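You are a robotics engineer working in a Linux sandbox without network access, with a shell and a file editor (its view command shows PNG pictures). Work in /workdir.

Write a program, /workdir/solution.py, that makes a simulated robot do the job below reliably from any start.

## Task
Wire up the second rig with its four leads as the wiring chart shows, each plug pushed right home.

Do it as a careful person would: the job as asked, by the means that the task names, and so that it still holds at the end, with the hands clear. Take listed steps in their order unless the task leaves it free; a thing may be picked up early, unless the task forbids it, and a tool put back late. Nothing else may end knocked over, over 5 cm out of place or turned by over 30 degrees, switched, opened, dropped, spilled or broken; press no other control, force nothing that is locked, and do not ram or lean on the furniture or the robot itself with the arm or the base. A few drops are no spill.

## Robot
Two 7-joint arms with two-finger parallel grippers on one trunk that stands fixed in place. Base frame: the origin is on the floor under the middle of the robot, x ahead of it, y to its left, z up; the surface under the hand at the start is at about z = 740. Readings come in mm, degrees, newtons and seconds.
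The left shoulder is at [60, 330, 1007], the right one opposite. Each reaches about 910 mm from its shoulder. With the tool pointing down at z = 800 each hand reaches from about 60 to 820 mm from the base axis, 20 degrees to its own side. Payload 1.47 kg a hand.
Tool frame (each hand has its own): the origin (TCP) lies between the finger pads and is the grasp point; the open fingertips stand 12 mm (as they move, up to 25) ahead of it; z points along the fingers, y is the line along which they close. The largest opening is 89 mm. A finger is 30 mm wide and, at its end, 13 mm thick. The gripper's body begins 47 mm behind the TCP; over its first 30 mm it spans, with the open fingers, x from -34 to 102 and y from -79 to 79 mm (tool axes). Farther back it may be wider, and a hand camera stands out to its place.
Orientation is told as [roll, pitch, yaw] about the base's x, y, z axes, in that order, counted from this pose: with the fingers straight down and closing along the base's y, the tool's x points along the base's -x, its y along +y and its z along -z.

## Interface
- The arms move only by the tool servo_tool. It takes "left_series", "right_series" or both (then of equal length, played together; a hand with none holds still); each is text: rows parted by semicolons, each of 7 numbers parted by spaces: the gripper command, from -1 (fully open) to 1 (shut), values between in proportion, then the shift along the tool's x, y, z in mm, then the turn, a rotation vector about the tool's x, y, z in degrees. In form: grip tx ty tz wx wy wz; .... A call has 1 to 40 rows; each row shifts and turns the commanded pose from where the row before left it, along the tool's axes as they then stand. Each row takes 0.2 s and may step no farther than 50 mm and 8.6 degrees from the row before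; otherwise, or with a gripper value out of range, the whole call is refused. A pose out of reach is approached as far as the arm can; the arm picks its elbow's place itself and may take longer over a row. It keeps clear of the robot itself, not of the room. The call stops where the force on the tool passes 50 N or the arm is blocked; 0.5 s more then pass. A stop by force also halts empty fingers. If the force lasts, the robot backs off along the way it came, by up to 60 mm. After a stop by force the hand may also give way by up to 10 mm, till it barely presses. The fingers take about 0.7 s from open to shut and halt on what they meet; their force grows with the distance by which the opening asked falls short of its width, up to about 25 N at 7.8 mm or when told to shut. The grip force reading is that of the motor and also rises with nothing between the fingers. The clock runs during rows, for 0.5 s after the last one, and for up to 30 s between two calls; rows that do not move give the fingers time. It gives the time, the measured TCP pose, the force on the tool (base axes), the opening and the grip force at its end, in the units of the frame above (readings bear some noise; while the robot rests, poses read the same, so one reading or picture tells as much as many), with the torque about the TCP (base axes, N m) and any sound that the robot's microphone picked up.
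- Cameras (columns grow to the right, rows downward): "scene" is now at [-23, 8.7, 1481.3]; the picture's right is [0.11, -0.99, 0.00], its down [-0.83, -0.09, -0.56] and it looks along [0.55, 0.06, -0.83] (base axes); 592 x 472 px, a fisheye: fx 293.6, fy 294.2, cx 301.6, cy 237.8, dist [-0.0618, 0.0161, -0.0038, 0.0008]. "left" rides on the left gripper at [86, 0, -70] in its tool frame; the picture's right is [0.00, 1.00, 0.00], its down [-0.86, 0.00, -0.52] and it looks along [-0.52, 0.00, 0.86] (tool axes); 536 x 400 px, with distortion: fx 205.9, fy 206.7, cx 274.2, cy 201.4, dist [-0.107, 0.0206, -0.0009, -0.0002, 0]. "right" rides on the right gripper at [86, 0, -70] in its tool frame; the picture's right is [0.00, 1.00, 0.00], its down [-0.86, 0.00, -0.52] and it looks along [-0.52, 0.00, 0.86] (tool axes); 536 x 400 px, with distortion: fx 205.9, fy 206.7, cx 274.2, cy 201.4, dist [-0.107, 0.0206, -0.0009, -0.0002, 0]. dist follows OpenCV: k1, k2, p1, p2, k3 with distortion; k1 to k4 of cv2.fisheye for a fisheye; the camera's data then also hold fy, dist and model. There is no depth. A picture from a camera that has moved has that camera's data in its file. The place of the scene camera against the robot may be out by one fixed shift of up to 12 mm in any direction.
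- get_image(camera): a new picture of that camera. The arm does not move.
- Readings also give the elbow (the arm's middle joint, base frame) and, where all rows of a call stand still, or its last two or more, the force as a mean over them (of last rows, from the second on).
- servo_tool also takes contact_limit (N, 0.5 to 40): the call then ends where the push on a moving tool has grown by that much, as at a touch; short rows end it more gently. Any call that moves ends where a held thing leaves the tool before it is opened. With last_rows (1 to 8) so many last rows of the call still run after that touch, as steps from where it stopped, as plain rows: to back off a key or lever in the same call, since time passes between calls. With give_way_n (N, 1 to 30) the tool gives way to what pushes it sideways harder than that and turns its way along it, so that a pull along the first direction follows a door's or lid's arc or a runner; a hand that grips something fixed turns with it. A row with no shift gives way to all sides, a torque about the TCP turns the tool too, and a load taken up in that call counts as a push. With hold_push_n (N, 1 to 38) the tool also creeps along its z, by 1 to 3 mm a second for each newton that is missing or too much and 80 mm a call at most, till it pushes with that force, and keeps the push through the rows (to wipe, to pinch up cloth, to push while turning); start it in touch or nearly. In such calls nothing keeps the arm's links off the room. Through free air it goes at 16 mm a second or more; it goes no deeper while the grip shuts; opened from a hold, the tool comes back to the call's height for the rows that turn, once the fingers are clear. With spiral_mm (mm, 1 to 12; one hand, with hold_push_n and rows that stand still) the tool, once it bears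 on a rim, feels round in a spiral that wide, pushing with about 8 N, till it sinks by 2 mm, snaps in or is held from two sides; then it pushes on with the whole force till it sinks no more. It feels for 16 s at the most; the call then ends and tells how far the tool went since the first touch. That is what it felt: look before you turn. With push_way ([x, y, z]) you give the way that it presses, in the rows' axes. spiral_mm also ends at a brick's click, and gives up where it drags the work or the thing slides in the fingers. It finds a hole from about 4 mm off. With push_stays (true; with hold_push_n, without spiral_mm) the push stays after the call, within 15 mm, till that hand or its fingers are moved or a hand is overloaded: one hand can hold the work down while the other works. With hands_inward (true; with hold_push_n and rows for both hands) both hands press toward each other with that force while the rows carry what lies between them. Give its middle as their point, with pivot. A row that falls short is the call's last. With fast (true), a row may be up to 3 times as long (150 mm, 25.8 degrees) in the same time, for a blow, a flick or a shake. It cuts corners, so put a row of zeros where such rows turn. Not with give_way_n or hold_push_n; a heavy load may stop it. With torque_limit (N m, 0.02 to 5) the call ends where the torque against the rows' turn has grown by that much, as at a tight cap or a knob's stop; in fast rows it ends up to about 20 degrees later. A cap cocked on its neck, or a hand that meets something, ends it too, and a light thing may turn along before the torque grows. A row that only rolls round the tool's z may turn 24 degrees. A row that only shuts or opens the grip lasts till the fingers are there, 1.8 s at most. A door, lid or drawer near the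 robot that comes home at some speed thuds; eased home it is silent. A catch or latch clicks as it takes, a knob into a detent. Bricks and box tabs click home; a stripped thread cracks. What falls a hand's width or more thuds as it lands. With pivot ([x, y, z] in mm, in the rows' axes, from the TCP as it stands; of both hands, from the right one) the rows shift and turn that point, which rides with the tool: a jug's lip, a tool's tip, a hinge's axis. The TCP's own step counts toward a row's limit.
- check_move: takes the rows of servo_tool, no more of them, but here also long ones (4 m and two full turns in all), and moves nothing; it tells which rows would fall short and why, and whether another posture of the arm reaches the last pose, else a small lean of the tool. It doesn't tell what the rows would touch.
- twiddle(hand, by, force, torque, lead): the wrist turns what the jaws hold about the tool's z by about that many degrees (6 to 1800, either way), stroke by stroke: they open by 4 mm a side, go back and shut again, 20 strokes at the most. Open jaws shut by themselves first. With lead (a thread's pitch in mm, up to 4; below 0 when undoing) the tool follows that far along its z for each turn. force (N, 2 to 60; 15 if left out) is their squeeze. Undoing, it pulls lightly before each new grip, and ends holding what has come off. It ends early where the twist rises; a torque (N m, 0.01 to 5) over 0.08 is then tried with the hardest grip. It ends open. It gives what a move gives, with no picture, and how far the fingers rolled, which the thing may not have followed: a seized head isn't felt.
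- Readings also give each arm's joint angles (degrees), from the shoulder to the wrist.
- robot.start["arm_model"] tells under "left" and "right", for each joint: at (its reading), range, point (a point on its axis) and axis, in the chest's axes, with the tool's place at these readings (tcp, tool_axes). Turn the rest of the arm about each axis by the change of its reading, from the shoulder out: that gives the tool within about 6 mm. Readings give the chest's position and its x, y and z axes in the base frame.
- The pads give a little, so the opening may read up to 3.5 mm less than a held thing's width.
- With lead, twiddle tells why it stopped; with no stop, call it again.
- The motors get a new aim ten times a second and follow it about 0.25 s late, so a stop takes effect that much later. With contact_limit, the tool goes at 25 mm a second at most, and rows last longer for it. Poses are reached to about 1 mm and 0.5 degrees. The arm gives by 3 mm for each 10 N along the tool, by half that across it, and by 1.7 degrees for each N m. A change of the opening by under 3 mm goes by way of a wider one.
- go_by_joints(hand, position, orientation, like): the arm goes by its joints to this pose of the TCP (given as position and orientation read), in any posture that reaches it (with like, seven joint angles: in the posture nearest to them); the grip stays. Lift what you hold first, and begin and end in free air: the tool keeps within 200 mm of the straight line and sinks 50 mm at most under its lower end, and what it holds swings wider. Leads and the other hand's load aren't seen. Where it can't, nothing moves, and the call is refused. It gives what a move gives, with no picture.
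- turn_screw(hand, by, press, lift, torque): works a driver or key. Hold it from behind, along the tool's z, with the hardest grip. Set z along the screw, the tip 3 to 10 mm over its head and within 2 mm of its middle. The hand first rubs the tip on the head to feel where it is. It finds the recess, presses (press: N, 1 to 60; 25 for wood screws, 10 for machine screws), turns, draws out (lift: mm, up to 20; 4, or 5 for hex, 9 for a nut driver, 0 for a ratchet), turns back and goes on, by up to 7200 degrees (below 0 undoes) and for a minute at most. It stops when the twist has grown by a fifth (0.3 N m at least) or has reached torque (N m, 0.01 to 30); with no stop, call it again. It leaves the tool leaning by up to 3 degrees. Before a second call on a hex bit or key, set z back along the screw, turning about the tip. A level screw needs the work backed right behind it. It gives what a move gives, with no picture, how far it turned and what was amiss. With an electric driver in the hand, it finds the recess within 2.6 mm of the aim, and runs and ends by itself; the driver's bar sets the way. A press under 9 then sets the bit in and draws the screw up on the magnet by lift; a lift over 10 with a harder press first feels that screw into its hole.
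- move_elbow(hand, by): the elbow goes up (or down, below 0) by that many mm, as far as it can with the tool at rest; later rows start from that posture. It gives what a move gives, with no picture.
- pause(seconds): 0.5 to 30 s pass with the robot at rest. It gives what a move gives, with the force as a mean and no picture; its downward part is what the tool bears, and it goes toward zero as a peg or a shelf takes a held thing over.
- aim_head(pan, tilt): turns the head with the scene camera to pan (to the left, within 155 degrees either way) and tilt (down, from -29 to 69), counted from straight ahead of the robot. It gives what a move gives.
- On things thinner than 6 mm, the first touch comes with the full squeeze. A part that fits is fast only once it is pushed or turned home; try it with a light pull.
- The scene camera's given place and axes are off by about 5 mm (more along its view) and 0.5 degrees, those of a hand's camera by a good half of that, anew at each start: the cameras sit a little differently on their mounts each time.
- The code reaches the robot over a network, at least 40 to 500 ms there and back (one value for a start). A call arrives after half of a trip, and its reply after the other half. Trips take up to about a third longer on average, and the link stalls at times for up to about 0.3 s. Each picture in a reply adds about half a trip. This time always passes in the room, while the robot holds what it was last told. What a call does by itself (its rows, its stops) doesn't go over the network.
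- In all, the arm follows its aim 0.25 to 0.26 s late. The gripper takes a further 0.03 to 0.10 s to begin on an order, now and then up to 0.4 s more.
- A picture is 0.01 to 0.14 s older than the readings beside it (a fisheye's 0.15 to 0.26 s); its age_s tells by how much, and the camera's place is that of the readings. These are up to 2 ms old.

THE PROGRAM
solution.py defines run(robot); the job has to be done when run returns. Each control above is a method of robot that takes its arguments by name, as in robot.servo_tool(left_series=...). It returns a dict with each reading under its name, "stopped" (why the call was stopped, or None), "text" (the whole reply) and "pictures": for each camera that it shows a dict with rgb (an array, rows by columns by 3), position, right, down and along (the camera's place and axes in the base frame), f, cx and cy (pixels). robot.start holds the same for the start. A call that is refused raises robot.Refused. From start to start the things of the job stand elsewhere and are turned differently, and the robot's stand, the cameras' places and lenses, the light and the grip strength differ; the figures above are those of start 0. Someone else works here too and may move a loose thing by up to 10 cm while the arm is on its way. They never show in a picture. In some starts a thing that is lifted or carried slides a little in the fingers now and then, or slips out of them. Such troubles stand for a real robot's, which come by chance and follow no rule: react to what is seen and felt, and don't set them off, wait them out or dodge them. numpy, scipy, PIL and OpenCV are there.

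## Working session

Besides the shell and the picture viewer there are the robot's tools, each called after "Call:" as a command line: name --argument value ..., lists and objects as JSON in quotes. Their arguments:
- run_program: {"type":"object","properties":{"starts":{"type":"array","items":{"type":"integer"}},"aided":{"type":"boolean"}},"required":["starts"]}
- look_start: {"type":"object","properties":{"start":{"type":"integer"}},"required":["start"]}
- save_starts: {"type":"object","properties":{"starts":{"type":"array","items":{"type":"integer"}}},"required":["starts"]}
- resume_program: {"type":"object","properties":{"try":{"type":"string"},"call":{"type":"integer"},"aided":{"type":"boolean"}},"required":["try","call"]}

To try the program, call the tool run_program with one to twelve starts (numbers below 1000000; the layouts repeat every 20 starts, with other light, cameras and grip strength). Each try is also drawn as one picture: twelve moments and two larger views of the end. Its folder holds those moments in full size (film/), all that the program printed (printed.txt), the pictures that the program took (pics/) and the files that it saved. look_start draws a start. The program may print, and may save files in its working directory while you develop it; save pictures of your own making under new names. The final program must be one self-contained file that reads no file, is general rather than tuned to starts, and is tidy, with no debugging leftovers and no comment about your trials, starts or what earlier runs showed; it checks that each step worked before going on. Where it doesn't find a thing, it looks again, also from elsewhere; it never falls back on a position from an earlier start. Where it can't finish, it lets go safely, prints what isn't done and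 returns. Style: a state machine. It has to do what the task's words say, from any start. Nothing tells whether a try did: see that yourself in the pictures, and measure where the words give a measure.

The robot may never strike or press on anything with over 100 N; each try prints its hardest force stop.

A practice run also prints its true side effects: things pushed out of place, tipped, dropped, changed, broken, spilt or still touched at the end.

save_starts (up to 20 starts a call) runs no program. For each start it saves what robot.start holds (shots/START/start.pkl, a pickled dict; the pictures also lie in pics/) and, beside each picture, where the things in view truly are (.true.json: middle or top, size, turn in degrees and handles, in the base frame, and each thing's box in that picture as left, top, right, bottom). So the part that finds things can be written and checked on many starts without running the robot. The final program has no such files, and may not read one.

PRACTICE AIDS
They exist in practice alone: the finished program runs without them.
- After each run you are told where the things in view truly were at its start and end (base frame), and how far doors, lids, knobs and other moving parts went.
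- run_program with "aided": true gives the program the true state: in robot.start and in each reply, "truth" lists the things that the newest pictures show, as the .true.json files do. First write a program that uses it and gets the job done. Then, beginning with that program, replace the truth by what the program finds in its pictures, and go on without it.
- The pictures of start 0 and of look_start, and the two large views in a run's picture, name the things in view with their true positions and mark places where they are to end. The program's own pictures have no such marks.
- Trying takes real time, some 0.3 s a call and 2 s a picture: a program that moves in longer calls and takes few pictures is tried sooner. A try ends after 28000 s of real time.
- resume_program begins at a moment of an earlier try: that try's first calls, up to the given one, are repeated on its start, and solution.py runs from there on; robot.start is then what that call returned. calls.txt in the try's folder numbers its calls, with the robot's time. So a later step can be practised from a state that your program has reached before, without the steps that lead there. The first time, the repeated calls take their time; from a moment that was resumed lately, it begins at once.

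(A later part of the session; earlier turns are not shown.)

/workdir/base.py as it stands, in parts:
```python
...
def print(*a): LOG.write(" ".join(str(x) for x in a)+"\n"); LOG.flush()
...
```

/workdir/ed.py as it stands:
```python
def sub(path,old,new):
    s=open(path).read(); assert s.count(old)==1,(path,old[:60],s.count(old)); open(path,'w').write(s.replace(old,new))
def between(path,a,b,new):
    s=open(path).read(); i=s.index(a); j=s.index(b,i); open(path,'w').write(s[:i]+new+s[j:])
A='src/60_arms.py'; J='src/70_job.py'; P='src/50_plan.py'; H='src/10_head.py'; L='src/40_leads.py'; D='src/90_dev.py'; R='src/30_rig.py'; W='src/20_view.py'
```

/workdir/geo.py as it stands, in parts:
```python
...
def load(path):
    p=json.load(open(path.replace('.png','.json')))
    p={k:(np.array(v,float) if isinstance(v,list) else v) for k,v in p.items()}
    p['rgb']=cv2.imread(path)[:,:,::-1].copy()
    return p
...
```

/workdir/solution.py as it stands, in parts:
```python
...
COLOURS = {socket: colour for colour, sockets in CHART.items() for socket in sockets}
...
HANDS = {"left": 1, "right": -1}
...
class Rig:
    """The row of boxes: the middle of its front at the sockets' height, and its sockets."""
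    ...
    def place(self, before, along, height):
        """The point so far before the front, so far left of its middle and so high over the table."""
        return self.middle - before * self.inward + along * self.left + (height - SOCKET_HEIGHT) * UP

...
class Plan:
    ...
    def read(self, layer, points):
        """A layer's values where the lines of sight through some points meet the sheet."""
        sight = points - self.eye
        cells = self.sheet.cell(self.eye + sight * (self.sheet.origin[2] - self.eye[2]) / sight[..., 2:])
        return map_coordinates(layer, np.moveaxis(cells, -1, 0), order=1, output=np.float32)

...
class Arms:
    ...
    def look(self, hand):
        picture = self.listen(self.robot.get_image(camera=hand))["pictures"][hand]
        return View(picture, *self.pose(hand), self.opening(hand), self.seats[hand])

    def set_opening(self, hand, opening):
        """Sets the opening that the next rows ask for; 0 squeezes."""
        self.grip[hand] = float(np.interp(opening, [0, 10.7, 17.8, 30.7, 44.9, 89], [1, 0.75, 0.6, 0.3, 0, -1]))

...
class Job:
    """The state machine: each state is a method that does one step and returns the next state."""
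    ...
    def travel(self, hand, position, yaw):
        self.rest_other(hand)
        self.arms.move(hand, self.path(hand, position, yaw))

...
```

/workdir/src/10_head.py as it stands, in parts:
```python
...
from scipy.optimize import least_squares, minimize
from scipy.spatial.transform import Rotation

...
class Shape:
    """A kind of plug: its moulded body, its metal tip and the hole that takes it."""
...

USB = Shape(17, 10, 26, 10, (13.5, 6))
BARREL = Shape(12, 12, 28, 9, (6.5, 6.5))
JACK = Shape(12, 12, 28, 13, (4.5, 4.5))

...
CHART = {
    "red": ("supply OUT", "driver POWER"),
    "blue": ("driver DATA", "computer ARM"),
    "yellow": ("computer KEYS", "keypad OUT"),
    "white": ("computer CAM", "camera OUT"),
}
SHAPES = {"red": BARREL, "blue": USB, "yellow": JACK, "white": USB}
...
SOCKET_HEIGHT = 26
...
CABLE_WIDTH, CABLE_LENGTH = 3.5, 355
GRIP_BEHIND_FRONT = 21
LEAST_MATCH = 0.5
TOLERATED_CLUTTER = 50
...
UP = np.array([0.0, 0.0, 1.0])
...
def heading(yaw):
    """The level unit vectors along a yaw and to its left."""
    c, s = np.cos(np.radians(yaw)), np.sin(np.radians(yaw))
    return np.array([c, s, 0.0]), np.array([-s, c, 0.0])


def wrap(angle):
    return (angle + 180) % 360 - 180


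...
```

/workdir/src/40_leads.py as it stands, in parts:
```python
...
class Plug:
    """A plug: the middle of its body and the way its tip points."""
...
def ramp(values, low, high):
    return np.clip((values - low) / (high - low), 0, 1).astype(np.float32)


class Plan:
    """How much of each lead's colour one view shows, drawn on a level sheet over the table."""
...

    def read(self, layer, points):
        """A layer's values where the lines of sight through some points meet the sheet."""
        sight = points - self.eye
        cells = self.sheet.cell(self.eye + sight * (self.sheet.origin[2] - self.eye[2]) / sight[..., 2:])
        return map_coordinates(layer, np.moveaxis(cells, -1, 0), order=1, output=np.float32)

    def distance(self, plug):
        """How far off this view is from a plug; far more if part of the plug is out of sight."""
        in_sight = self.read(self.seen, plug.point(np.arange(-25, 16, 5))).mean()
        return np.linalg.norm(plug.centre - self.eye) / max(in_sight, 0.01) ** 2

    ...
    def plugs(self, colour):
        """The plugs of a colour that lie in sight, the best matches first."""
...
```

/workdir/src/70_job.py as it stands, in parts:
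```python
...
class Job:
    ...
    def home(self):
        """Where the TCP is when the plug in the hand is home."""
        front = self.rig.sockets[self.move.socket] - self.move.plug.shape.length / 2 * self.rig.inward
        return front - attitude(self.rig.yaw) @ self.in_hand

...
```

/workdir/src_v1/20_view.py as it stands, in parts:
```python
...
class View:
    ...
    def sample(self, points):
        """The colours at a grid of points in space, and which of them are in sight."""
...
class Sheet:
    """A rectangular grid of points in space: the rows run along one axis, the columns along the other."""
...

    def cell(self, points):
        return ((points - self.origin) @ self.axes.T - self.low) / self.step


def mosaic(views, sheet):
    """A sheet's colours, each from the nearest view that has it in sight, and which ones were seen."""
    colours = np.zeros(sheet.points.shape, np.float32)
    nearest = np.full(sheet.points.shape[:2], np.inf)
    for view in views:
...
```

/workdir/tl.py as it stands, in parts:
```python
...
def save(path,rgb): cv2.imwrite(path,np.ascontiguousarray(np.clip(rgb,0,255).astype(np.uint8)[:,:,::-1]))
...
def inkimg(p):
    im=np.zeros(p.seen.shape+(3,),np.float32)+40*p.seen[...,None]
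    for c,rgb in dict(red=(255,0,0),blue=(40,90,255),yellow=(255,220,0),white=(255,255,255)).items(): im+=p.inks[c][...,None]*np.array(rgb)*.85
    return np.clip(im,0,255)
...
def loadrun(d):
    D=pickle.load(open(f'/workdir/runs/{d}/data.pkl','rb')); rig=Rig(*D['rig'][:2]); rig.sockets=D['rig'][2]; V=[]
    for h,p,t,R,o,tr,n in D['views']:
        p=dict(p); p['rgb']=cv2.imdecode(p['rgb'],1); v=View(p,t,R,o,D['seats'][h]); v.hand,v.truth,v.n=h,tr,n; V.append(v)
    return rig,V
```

View /workdir/v/tops.png

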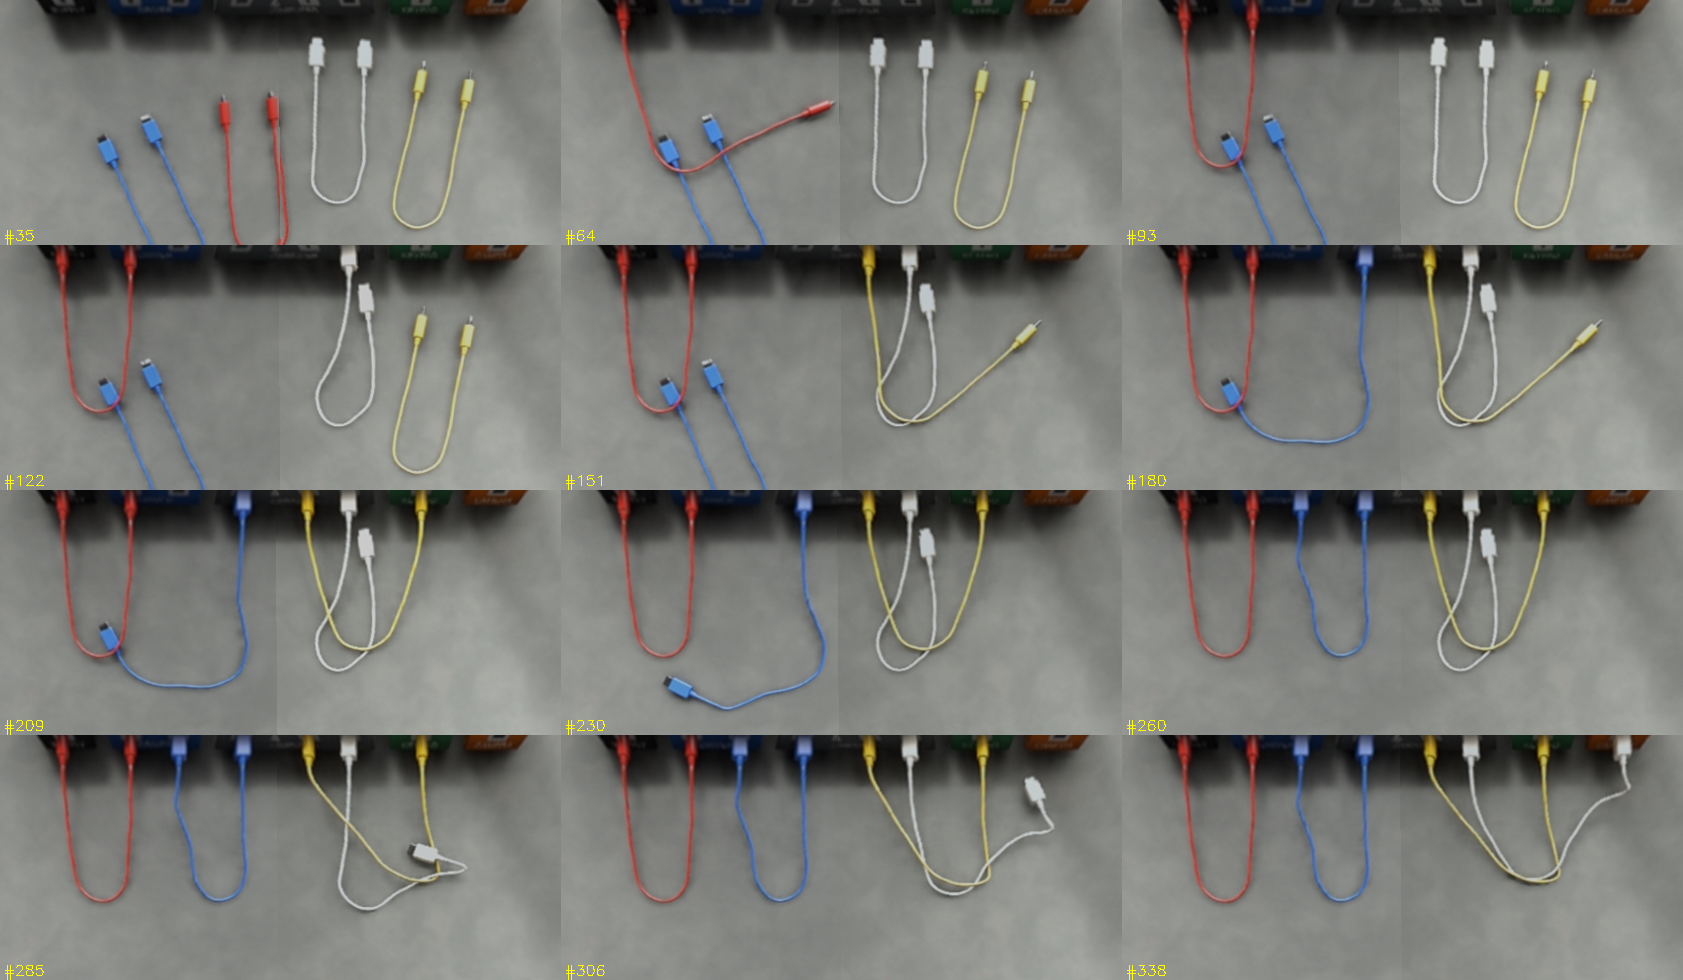

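```bash
cd /workdir && cat > mk.py <<'EOF'
# mk.py            -> solution.py with the logger
# mk.py RUN STUB   -> the same, plus a stub that starts from a run's rig
import sys,glob,pickle,numpy as np
src=''.join(open(f).read() for f in sorted(glob.glob('src/*.py')))
if len(sys.argv)>1:
    D=pickle.load(open(f'runs/{sys.argv[1]}/data.pkl','rb')); m,y,S=D['rig']
    src+=f'''
def _setup(job):
    job.rig=Rig({np.array(m).tolist()},{float(y)}); job.rig.sockets={{k:np.array(v) for k,v in { {k:v.tolist() for k,v in S.items()} }.items()}}
    job.arms.seats={{k:np.array(v) for k,v in { {k:v.tolist() for k,v in D['seats'].items()} }.items()}}; job.surveyed=True
'''+open(sys.argv[2]).read()
open('solution.py','w').write(src); compile(src,'solution.py','exec')
EOF
mkdir -p stubs; cat > stubs/sweep.py <<'EOF'
def _prep(job):
    _setup(job); job.seated=set(COLOURS)
    for hand,side in HANDS.items():
        job.arms.set_opening(hand,89)
        for before,h in ((-35,105),(25,105)):
            al=(330,270,225,155,90,5,-50)
            for along in (al if before<0 else al[::-1]):
                try:
                    job.travel(hand,job.rig.place(before,side*along,h),job.rig.yaw); job.arms.look(hand)
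                except Setback: pass
    return job.finish
Job.prepare=_prep
EOF
python3 mk.py 017_start43 stubs/sweep.py; tail -5 runs/017_start43/calls.txt; tail -3 runs/017_start56/calls.txt; tail -3 runs/017_start47/calls.txt; tail -2 runs/016_start4/calls.txt;  tail -2 runs/016_start6/calls.txt; tail -2 runs/016_start13/calls.txt
```

```text
384 847.7 s servo_tool
385 848.0 s get_image
386 848.7 s get_image
387 852.3 s servo_tool
388 855.6 s servo_tool
465 1041.8 s get_image
466 1045.6 s servo_tool
467 1048.9 s servo_tool
339 650.5 s get_image
340 653.8 s servo_tool
341 656.8 s servo_tool
297 497.1 s servo_tool
298 500.1 s servo_tool
326 675.8 s servo_tool
327 679.1 s servo_tool
349 618.0 s servo_tool
350 621.0 s servo_tool
```

Call:
resume_program --try "017_start43" --call 388 --aided true

```text
start 43: the program ran to its end; ended at 929 s after 58 calls; force stops 0; side effects: none; picture: runs/018_start43/film.png
truly, at the start (base frame, mm): red lead middle [397.0, 66.0, 743.0]; red plug middle [502.0, 103.0, 746.0], turned -86.0 degrees; red plug middle [507.0, 44.0, 746.0], turned -86.0 degrees; blue lead middle [369.0, 200.0, 742.0]; blue plug middle [475.0, 235.0, 745.0], turned -88.0 degrees; blue plug middle [478.0, 175.0, 745.0], turned -88.0 degrees; yellow lead middle [407.0, -221.0, 743.0]; yellow plug middle [501.0, -158.0, 746.0], turned -71.0 degrees; yellow plug middle [521.0, -214.0, 746.0], turned -71.0 degrees; white lead middle [371.0, -128.0, 742.0]; white plug middle [446.0, -45.0, 745.0], turned -58.0 degrees; white plug middle [478.0, -96.0, 745.0], turned -58.0 degrees; wiring chart middle [748.0, 106.0, 864.0], turned -90.0 degrees; camera carton middle [445.0, 430.0, 748.0], turned -90.0 degrees; servo carton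 middle [365.0, 430.0, 750.0], turned -93.0 degrees; bearing carton middle [525.0, 430.0, 748.0], turned -86.0 degrees
truly, at the end (base frame, mm): red lead middle [441.0, 174.0, 747.0]; red plug middle [559.0, 240.0, 766.0], turned -90.0 degrees; red plug middle [508.0, 46.0, 746.0], turned -134.0 degrees; blue lead middle [462.0, 105.0, 757.0]; blue plug middle [558.0, 105.0, 766.0], turned -90.0 degrees; blue plug middle [556.0, 35.0, 766.0], turned -104.0 degrees; yellow lead middle [455.0, -130.0, 752.0]; yellow plug middle [561.0, -65.0, 766.0], turned -90.0 degrees; yellow plug middle [561.0, -197.0, 766.0], turned -90.0 degrees; white lead middle [459.0, -201.0, 754.0]; white plug middle [558.0, -113.0, 766.0], turned -90.0 degrees; white plug middle [558.0, -288.0, 766.0], turned -90.0 degrees; servo carton middle [365.0, 430.0, 750.0], turned -93.0 degrees; camera carton middle [445.0, 430.0, 748.0], turned -90.0 degrees; thick disc middle [402.0, -532.0, 746.0], turned -30.0 degrees; bearing carton middle [525.0, 430.0, 748.0], turned -86.0 degrees
truly, parts that move: brown mailer right inner wall turns from 90 (shut) to 0 (open) degrees: -0 at the start, -0 to -0 on the way, -0 at the end
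All four leads are plugged in.
```

```bash
cd /workdir && cat > t20.py <<'EOF'
from tl import *
rig,V=loadrun(sys.argv[1])
for i,v in enumerate(V): print(i,v.hand,np.round([rig.before(v.eye),rig.along(v.eye),v.eye[2]-rig.table]))
ims=[V[i].rgb for i in (2,4,5,9,16,18)]
save('v/a.png',np.vstack([np.hstack(ims[:3]),np.hstack(ims[3:])]))
print(V[5].truth)
EOF
python3 t20.py 018_start43
```

```text
0 left [ 54. 330. 178.]
1 left [ 54. 269. 178.]
2 left [ 55. 225. 178.]
3 left [ 54. 155. 176.]
4 left [ 54.  89. 178.]
5 left [ 54.   5. 178.]
6 left [ 54. -50. 178.]
7 left [114. -50. 177.]
8 left [113.   5. 178.]
9 left [114.  90. 177.]
10 left [114. 155. 178.]
11 left [114. 225. 178.]
12 left [113. 269. 178.]
13 left [113. 330. 178.]
14 right [  48. -331.  173.]
15 right [  48. -270.  173.]
16 right [  47. -225.  174.]
17 right [  48. -155.  173.]
18 right [ 48. -90. 174.]
19 right [ 47.  -6. 173.]
20 right [ 47.  49. 173.]
21 right [108.  50. 174.]
22 right [107.  -5. 174.]
23 right [108. -89. 173.]
24 right [ 107. -155.  174.]
25 right [ 107. -226.  173.]
26 right [ 108. -271.  173.]
27 right [ 107. -331.  174.]
[{'name': 'red lead', 'centre': [441.0, 174.0, 747.0], 'corners': [[383.0, 163.0, 742.0], [493.0, 61.0, 746.0], [537.0, 240.0, 766.0], [399.0, 216.0, 743.0]], 'top_z': 766.0}, {'name': 'red plug', 'centre': [559.0, 240.0, 766.0], 'size': [12.0, 12.0, 46.0], 'yaw': -90.0, 'tilt': 90, 'foot_top_z': [760.0, 772.0]}, {'name': 'red plug', 'centre': [508.0, 46.0, 746.0], 'size': [12.0, 12.0, 46.0], 'yaw': -134.0, 'tilt': 90, 'foot_top_z': [740.0, 752.0]}, {'name': 'blue lead', 'centre': [462.0, 105.0, 757.0], 'corners': [[398.0, 103.0, 742.0], [536.0, 41.0, 765.0], [537.0, 105.0, 766.0], [416.0, 147.0, 749.0]], 'top_z': 772.0}, {'name': 'blue plug', 'centre': [558.0, 105.0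, 766.0], 'size': [17.0, 10.0, 45.0], 'yaw': -90.0, 'tilt': 90, 'foot_top_z': [761.0, 771.0]}, {'name': 'blue plug', 'centre': [556.0, 35.0, 766.0], 'size': [17.0, 10.0, 45.0], 'yaw': -104.0, 'tilt': 91, 'foot_top_z': [760.0, 771.0]}, {'name': 'yellow lead', 'centre': [455.0, -130.0, 752.0], 'corners': [[398.0, -102.0, 743.0], [401.0, -156.0, 742.0], [537.0, -197.0, 766.0], [537.0, -65.0, 766.0]], 'top_z': 766.0}, {'name': 'yellow plug', 'centre': [561.0, -65.0, 766.0], 'size': [12.0, 12.0, 50.0], 'yaw': -90.0, 'tilt': 90, 'foot_top_z': [760.0, 772.0]}, {'name': 'yellow plug', 'centre': [561.0, -197.0, 766.0], 'size': [12.0, 12.0, 50.0], 'yaw': -90.0, 'tilt': 90, 'foot_top_z': [760.0, 772.0]}, {'name': 'white lead', 'centre': [459.0, -201.0, 754.0], 'corners': [[410.0, -170.0, 746.0], [405.0, -227.0, 742.0], [537.0, -288.0, 766.0], [537.0, -113.0, 767.0]], 'top_z': 767.0}, {'name': 'white plug', 'centre': [558.0, -113.0, 766.0], 'size': [17.0, 10.0, 45.0], 'yaw': -90.0, 'tilt': 89, 'foot_top_z': [761.0, 772.0]}, {'name': 'white plug', 'centre': [558.0, -288.0, 766.0], 'size': [17.0, 10.0, 45.0], 'yaw': -90.0, 'tilt': 90, 'foot_top_z': [761.0, 771.0]}, {'name': 'wiring chart', 'centre': [748.0, 106.0, 864.0], 'size': [400.0, 163.0, 248.0], 'yaw': -90.0, 'tilt': 0, 'foot_top_z': [740.0, 988.0]}, {'name': 'thick disc', 'centre': [402.0, -532.0, 746.0], 'size': [49.0, 49.0, 12.0], 'yaw': -30.0, 'tilt': 0, 'foot_top_z': [740.0, 752.0]}, {'name': 'thick disc', 'centre': [492.0, -532.0, 746.0], 'size': [49.0, 49.0, 12.0], 'yaw': -70.0, 'tilt': 0, 'foot_top_z': [740.0, 752.0]}, {'name': 'glued block', 'centre': [587.0, -560.0, 759.0], 'size': [32.0, 32.0, 38.0], 'yaw': -86.0, 'tilt': 0, 'foot_top_z': [740.0, 778.0]}]
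```

View /workdir/v/a.png

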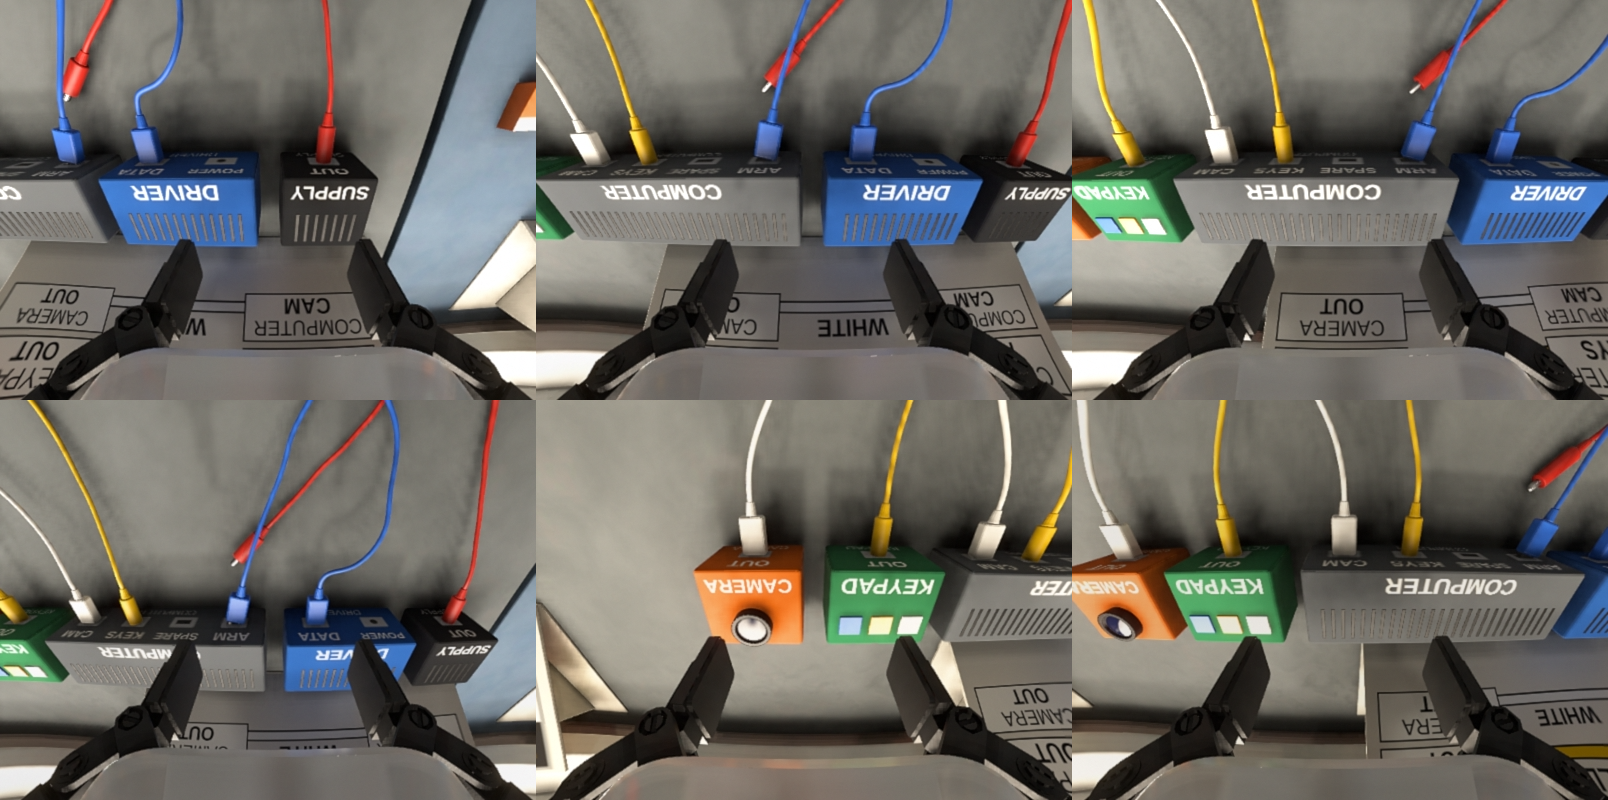

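```bash
cd /workdir && cat > src/45_seat.py <<'EOF'

@dataclass
class Seating:
    """How a plug sits in a socket: the gap before the plate, its turn from square, and how well that matches."""
    gap: float
    yaw: float
    pitch: float
    match: float = 1.0

    @property
    def fault(self):
        """Above 1 if the plug is not right home."""
        return max(self.gap / 1.2, np.hypot(self.yaw, self.pitch) / 4.5)

    def frame(self, rig, socket):
        """The middle of the front of the plug's body, and the plug's axes: ahead, left and up."""
        axes = Rotation.from_euler("yz", [self.pitch, rig.yaw + self.yaw], degrees=True).as_matrix()
        return rig.sockets[socket] + (TIP_PIVOT - self.gap) * rig.inward - TIP_PIVOT * axes[:, 0], axes


def solids(shape):
    """The corners of a plug's body and of the sleeve behind it, counted from the front of the body."""
    angles = np.radians(np.arange(0, 360, 22.5))
    ring = np.stack([0 * angles, np.cos(angles), np.sin(angles)], -1)
    section = (np.sign(ring[2::4]) if shape.flat else ring) * [0, shape.width / 2, shape.height / 2]
    back = [-shape.length, 0, 0]
    return np.vstack([section, section + back]), np.vstack([3.3 * ring + back, 2.6 * ring + back - [9, 0, 0]])


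def depth_inside(corners, pixels):
    """How far each pixel lies inside the outline of a convex solid, given the pixels of its corners."""
    edges = ConvexHull(corners).equations
    return -(pixels @ edges[:, :2].T + edges[:, 2]).max(-1)


def measure_seating(plans, rig, socket):
    """Fits a plug's outline to the views that look down on its socket; the plans lie at the sockets' height."""
    colour, place = COLOURS[socket], rig.sockets[socket]
    shape = SHAPES[colour]
    points = Sheet(place, -rig.inward, (13, shape.length + 7), rig.left, (-22, 22), 1).points.reshape(-1, 3)
    plans = sorted(plans, key=lambda plan: np.linalg.norm(plan.eye - place))[:3]
    inks = np.array([plan.read(plan.inks[colour], points) for plan in plans])

    def outlines(x):
        """The outline in each view, swollen by the last figure, as it is drawn on the plan."""
        front, axes = Seating(*x[:3]).frame(rig, socket)
        inside = [np.max([depth_inside(plan.cell(front + solid @ axes.T), plan.cell(points))
                          for solid in solids(shape)], axis=0) for plan in plans]
        return ramp(np.array(inside) + x[3], -1, 1)

    def residuals(x):
        return (outlines(x) - inks).ravel()

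    start = min(([1, yaw, 0, 0] for yaw in range(-21, 22, 7)), key=lambda x: np.sum(residuals(x) ** 2))
    x = minimize(lambda x: np.sum(residuals(x).astype(float) ** 2), start, method="Nelder-Mead",
                 options={"initial_simplex": start + np.vstack([np.zeros(4), np.diag([1.5, 3, 3, 0.5])]),
                          "xatol": 0.05, "fatol": 0.1}).x
    print('   swell %.2f'%x[3],end='')
    return Seating(*x[:3], match=np.sum(outlines(x) * inks) / np.sum(outlines(x) ** 2))

EOF
python3 - <<'EOF'
from ed import *
sub(H,"from scipy.spatial.transform import Rotation","from scipy.spatial import ConvexHull\nfrom scipy.spatial.transform import Rotation")
sub(H,"GRIP_BEHIND_FRONT = 21\n","GRIP_BEHIND_FRONT, TIP_PIVOT = 21, 6\n")
sub(L,'''    def read(self, layer, points):
        """A layer's values where the lines of sight through some points meet the sheet."""
        sight = points - self.eye
        cells = self.sheet.cell(self.eye + sight * (self.sheet.origin[2] - self.eye[2]) / sight[..., 2:])
        return map_coordinates(layer, np.moveaxis(cells, -1, 0), order=1, output=np.float32)
''','''    def cell(self, points):
        """Where the lines of sight through some points meet the sheet."""
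        sight = points - self.eye
        return self.sheet.cell(self.eye + sight * (self.sheet.origin[2] - self.eye[2]) / sight[..., 2:])

    def read(self, layer, points):
        return map_coordinates(layer, np.moveaxis(self.cell(points), -1, 0), order=1, output=np.float32)
''')
EOF
cat > t21.py <<'EOF'
from tl import *
rig,V=loadrun(sys.argv[1])
def truth(v,s):
    for T in v.truth:
        if 'plug' in T['name'] and T['centre'][2]>758 and np.linalg.norm(np.array(T['centre'])-rig.sockets[s])<25:
            e=np.array(T['centre'])-rig.sockets[s]+[10.7 if 'yellow' in T['name'] else 13.2,0,0]
            return f"{np.round(e,1)} yaw{T['yaw']+90:.0f} pitch{90-T['tilt']}"
for sel in eval(sys.argv[2]):
    plans=[Plan(V[i],rig,SOCKET_HEIGHT,200) for i in sel]
    for s in COLOURS:
        t=time.time(); m=measure_seating(plans,rig,s)
        print(f' {s:14} gap{m.gap:5.1f} yaw{m.yaw:5.1f} pitch{m.pitch:5.1f} match{m.match:5.2f} fault{m.fault:5.2f}  ',truth(V[sel[0]],s),f'{time.time()-t:.1f}s')
    print()
    save('v/a.png',cv2.resize(np.vstack([inkimg(p)[-70:,:330] for p in plans if p.seen.shape[1]>=330]),None,fx=2.5,fy=2.5))
EOF
python3 t21.py 018_start43 "[[13,11,10,9,22,23,24,25,27],[0,2,3,4,19,18,17,16,14]]"
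```

```text
   swell 0.43 supply OUT     gap -3.1 yaw -0.1 pitch  0.8 match 1.00 fault 0.17   [ 1.  -0.2 -0.2] yaw0 pitch0 0.4s
   swell -7.01 driver POWER   gap  2.3 yaw 39.9 pitch 23.1 match  nan fault10.24   None 0.4s
   swell 0.24 driver DATA    gap -2.0 yaw  0.0 pitch  1.0 match 0.99 fault 0.22   [-0.3 -0.3 -0.2] yaw0 pitch0 0.5s
   swell 0.26 computer ARM   gap  0.3 yaw-13.2 pitch -0.1 match 0.99 fault 2.92   [-2.5  3.6 -0.2] yaw-14 pitch-1 0.3s
   swell 0.59 computer KEYS  gap -2.4 yaw  0.2 pitch  1.3 match 1.01 fault 0.30   [-0.5 -0.4 -0.2] yaw0 pitch0 0.5s
   swell 0.51 keypad OUT     gap -2.6 yaw -0.3 pitch  1.3 match 1.01 fault 0.29   [-0.9 -0.2 -0.1] yaw0 pitch0 0.4s
   swell 0.14 computer CAM   gap -0.7 yaw  0.4 pitch  2.2 match 0.98 fault 0.51   [-1.  -0.3 -0.1] yaw0 pitch1 0.4s
   swell -0.35 camera OUT     gap -0.5 yaw -1.0 pitch  1.2 match 0.96 fault 0.35   [-1.4 -0.2 -0.1] yaw0 pitch0 0.3s

   swell 0.17 supply OUT     gap -2.4 yaw  0.0 pitch  0.8 match 1.00 fault 0.17   [ 1.  -0.2 -0.2] yaw0 pitch0 0.4s
   swell -8.28 driver POWER   gap  2.5 yaw 50.8 pitch  6.8 match  nan fault11.38   None 0.4s
   swell -0.17 driver DATA    gap -0.4 yaw  0.5 pitch  0.6 match 0.99 fault 0.17   [-0.3 -0.3 -0.2] yaw0 pitch0 0.4s
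   swell -0.24 computer ARM   gap  2.1 yaw-13.7 pitch  0.1 match 0.99 fault 3.04   [-2.5  3.6 -0.2] yaw-14 pitch-1 0.3s
   swell 0.31 computer KEYS  gap -1.7 yaw  0.5 pitch  1.0 match 1.01 fault 0.25   [-0.5 -0.4 -0.2] yaw0 pitch0 0.4s
   swell 0.16 keypad OUT     gap -1.6 yaw  0.2 pitch  1.5 match 1.00 fault 0.35   [-0.9 -0.2 -0.1] yaw0 pitch0 0.4s
   swell -0.23 computer CAM   gap  0.4 yaw  0.7 pitch  2.7 match 0.99 fault 0.62   [-1.  -0.3 -0.1] yaw0 pitch1 0.4s
   swell -0.69 camera OUT     gap  0.4 yaw -0.4 pitch  2.0 match 0.95 fault 0.46   [-1.4 -0.2 -0.1] yaw0 pitch0 0.3s
main:534: RuntimeWarning: invalid value encountered in scalar divide
```

View /workdir/v/a.png

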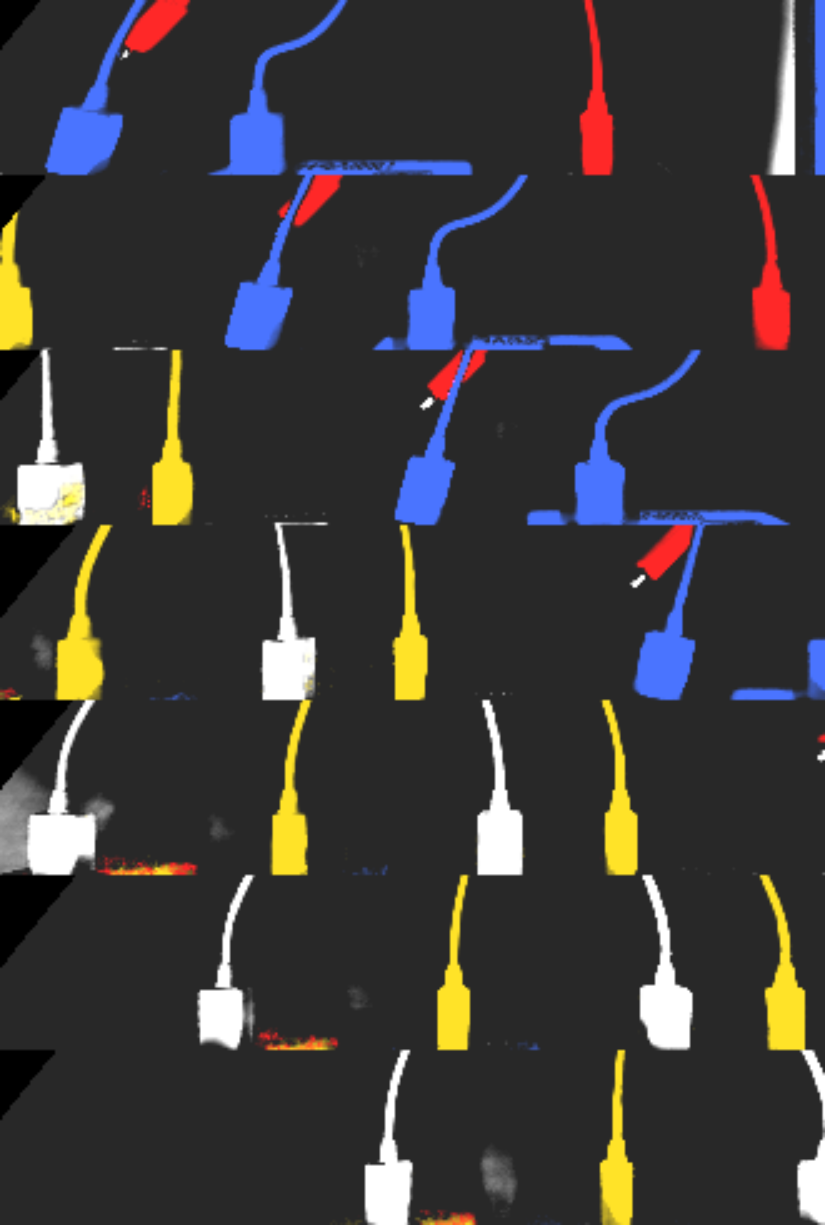

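```bash
cd /workdir && cat > t22.py <<'EOF'
from tl import *
rig,V=loadrun('018_start43'); ims=[]
for s,i in (('supply OUT',1),('driver DATA',3),('computer KEYS',6),('keypad OUT',17),('computer CAM',18),('camera OUT',15)):
    h=5 if SHAPES[COLOURS[s]].flat else 0
    sh=Sheet(rig.sockets[s]+h*UP,-rig.inward,(-6,50),-rig.left,(-15,15),1/8)
    c,_=V[i].sample(sh.points); c=np.clip(c,0,255).astype(np.uint8).copy()
    for d in (0,10,20,26,30,36,40):
        r=int((d+6)*8); cv2.line(c,(0,r),(40,r),(0,255,0),1); cv2.putText(c,str(d),(0,r-2),0,.4,(0,255,0),1)
    ims.append(c)
save('v/a.png',np.hstack(ims))
EOF
python3 t22.py; grep -l "find_plugs" t*.py; 
```

```text
t14.py
t6.py
```

View /workdir/v/a.png

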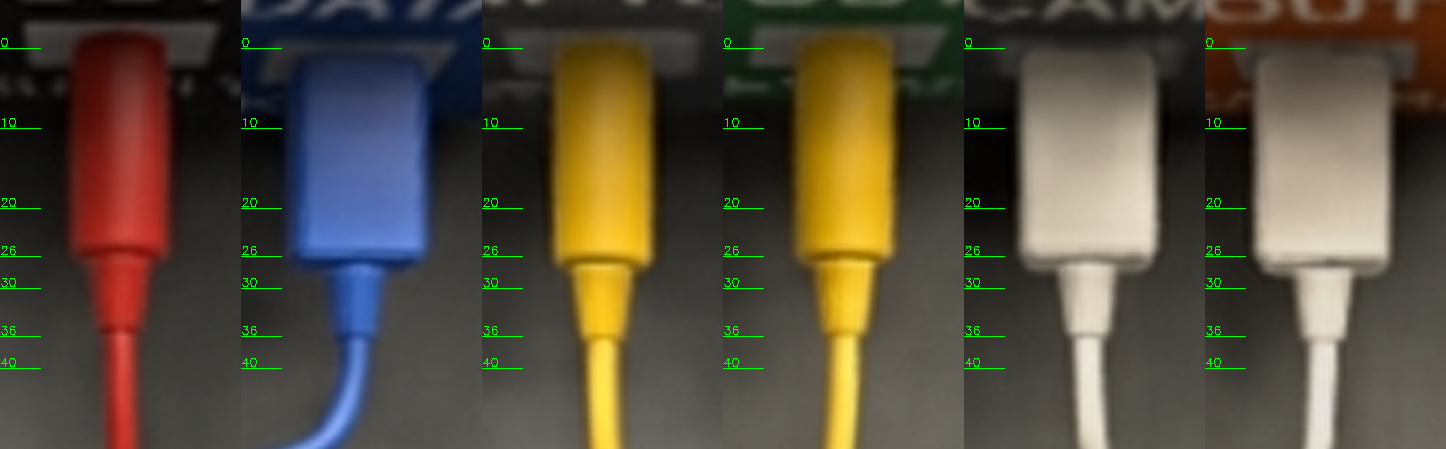

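```bash
cd /workdir && cat > t23.py <<'EOF'
# detection against truth on all recorded overviews and close-ups
from tl import *
import multiprocessing as mp
def one(d):
    rig,V=loadrun(d); out=[]
    for i in range(14,len(V)-1):
        v=V[i]
        if v.opening<80 or not v.truth or (i>24 and v.tcp[2]>900): continue
        p=Plan(v,rig,reach=200 if v.tcp[2]<900 else 300)
        for T in v.truth:
            if 'plug' not in T['name'] or T['centre'][2]>750 or abs(T['tilt']-90)>3: continue
            c=T['name'].split()[0]; yaw=T['yaw']+90; f,l=heading(yaw)
            cen=np.array(T['centre'])+f*{'red':0,'yellow':-2,'blue':.5,'white':.5}[c]
            g=Plug(c,cen*[1,1,0]+(rig.table+6)*UP,yaw)
            dist=p.distance(g)
            if dist>(200 if v.tcp[2]<900 else 330): continue
            F=[q for q in p.plugs(c) if np.linalg.norm((q.centre-cen)[:2])<10]
            if not F: out.append((c,v.tcp[2]<900,np.nan,np.nan,np.nan,0)); continue
            q=F[0]; out.append((c,v.tcp[2]<900,(q.centre-cen)@f,(q.centre-cen)@l,wrap(q.yaw-yaw),q.score))
    return out
if __name__=='__main__':
    ds=[d[5:] for d in sorted(glob.glob('runs/01[67]*'))]
    R=sum(mp.Pool(4).map(one,ds),[])
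    for near in (False,True):
        for c in CHART:
            a=np.array([r[2:] for r in R if r[0]==c and r[1]==near]); ok=np.isfinite(a[:,0])&(abs(a[:,2])<90); b=a[ok]
            print(near,c,len(a),'missed/flipped',(~ok).sum(),'median',np.round(np.median(b,0),2),'sd',np.round(b.std(0),2))
EOF
nproc; time python3 t23.py; python3 - <<'EOF'
from ed import *
sub(H,'''USB = Shape(17, 10, 26, 10, (13.5, 6))
BARREL = Shape(12, 12, 28, 9, (6.5, 6.5))
JACK = Shape(12, 12, 28, 13, (4.5, 4.5))''','''USB = Shape(17, 10, 26, 9, (13.5, 6))
BARREL = Shape(12, 12, 26, 10, (6.5, 6.5))
JACK = Shape(12, 12, 26, 14, (4.5, 4.5))''')
sub('src/45_seat.py',"3.3 * ring + back, 2.6 * ring + back - [9, 0, 0]","3.5 * ring + back, 2.5 * ring + back - [10, 0, 0]")
EOF
python3 t23.py; python3 t21.py 018_start43 "[[0,2,3,4,19,18,17,16,14]]"
```

```text
2
False red 26 missed/flipped 0 median [ 1.01 -0.02  0.23  0.87] sd [1.   0.61 0.37 0.05]
False blue 49 missed/flipped 0 median [0.33 0.24 0.31 0.9 ] sd [1.27 0.49 0.53 0.04]
False yellow 34 missed/flipped 0 median [ 1.09 -0.01  0.22  0.91] sd [0.64 0.75 0.7  0.04]
False white 33 missed/flipped 0 median [0.14 0.04 0.55 0.98] sd [0.76 0.48 0.35 0.01]
True red 57 missed/flipped 0 median [ 1.46  0.24 -0.04  0.91] sd [0.83 0.69 0.61 0.05]
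True blue 55 missed/flipped 0 median [0.85 0.04 0.45 0.92] sd [0.87 0.68 0.72 0.02]
True yellow 59 missed/flipped 0 median [ 1.54 -0.21 -0.31  0.94] sd [0.76 0.63 0.74 0.04]
True white 45 missed/flipped 0 median [ 0.48 -0.    0.39  0.98] sd [0.73 0.62 0.89 0.06]
False red 26 missed/flipped 0 median [ 1.45 -0.02  0.4   0.85] sd [1.01 0.62 0.41 0.05]
False blue 49 missed/flipped 0 median [0.31 0.24 0.3  0.9 ] sd [1.27 0.49 0.53 0.04]
False yellow 34 missed/flipped 0 median [ 1.67 -0.03  0.01  0.9 ] sd [0.6  0.78 0.7  0.03]
False white 33 missed/flipped 0 median [0.14 0.04 0.56 0.98] sd [0.76 0.49 0.35 0.01]
True red 57 missed/flipped 0 median [ 1.93  0.25 -0.    0.88] sd [0.97 0.7  0.98 0.05]
True blue 55 missed/flipped 0 median [0.85 0.04 0.44 0.92] sd [0.87 0.68 0.73 0.02]
True yellow 59 missed/flipped 0 median [ 1.91 -0.14 -0.3   0.9 ] sd [0.77 0.65 0.8  0.04]
True white 45 missed/flipped 0 median [ 0.49 -0.    0.36  0.98] sd [0.8  0.62 0.87 0.06]
   swell 0.16 supply OUT     gap -0.8 yaw  0.1 pitch  0.8 match 1.00 fault 0.18   [ 1.  -0.2 -0.2] yaw0 pitch0 0.4s
   swell -8.28 driver POWER   gap  2.5 yaw 50.8 pitch  6.8 match  nan fault11.38   None 0.4s
   swell -0.20 driver DATA    gap -0.4 yaw  0.5 pitch  0.6 match 1.00 fault 0.17   [-0.3 -0.3 -0.2] yaw0 pitch0 0.3s
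   swell -0.27 computer ARM   gap  2.1 yaw-13.6 pitch  0.1 match 1.00 fault 3.03   [-2.5  3.6 -0.2] yaw-14 pitch-1 0.3s
   swell 0.32 computer KEYS  gap  0.1 yaw  0.5 pitch  1.0 match 1.01 fault 0.24   [-0.5 -0.4 -0.2] yaw0 pitch0 0.3s
   swell 0.18 keypad OUT     gap -0.1 yaw  0.2 pitch  1.6 match 1.00 fault 0.37   [-0.9 -0.2 -0.1] yaw0 pitch0 0.3s
   swell -0.24 computer CAM   gap  0.4 yaw  0.7 pitch  2.8 match 0.99 fault 0.63   [-1.  -0.3 -0.1] yaw0 pitch1 0.3s
   swell -0.71 camera OUT     gap  0.4 yaw -0.4 pitch  2.0 match 0.95 fault 0.46   [-1.4 -0.2 -0.1] yaw0 pitch0 0.4s

real	0m59.446s
user	1m47.319s
sys	0m4.228s
main:534: RuntimeWarning: invalid value encountered in scalar divide
```

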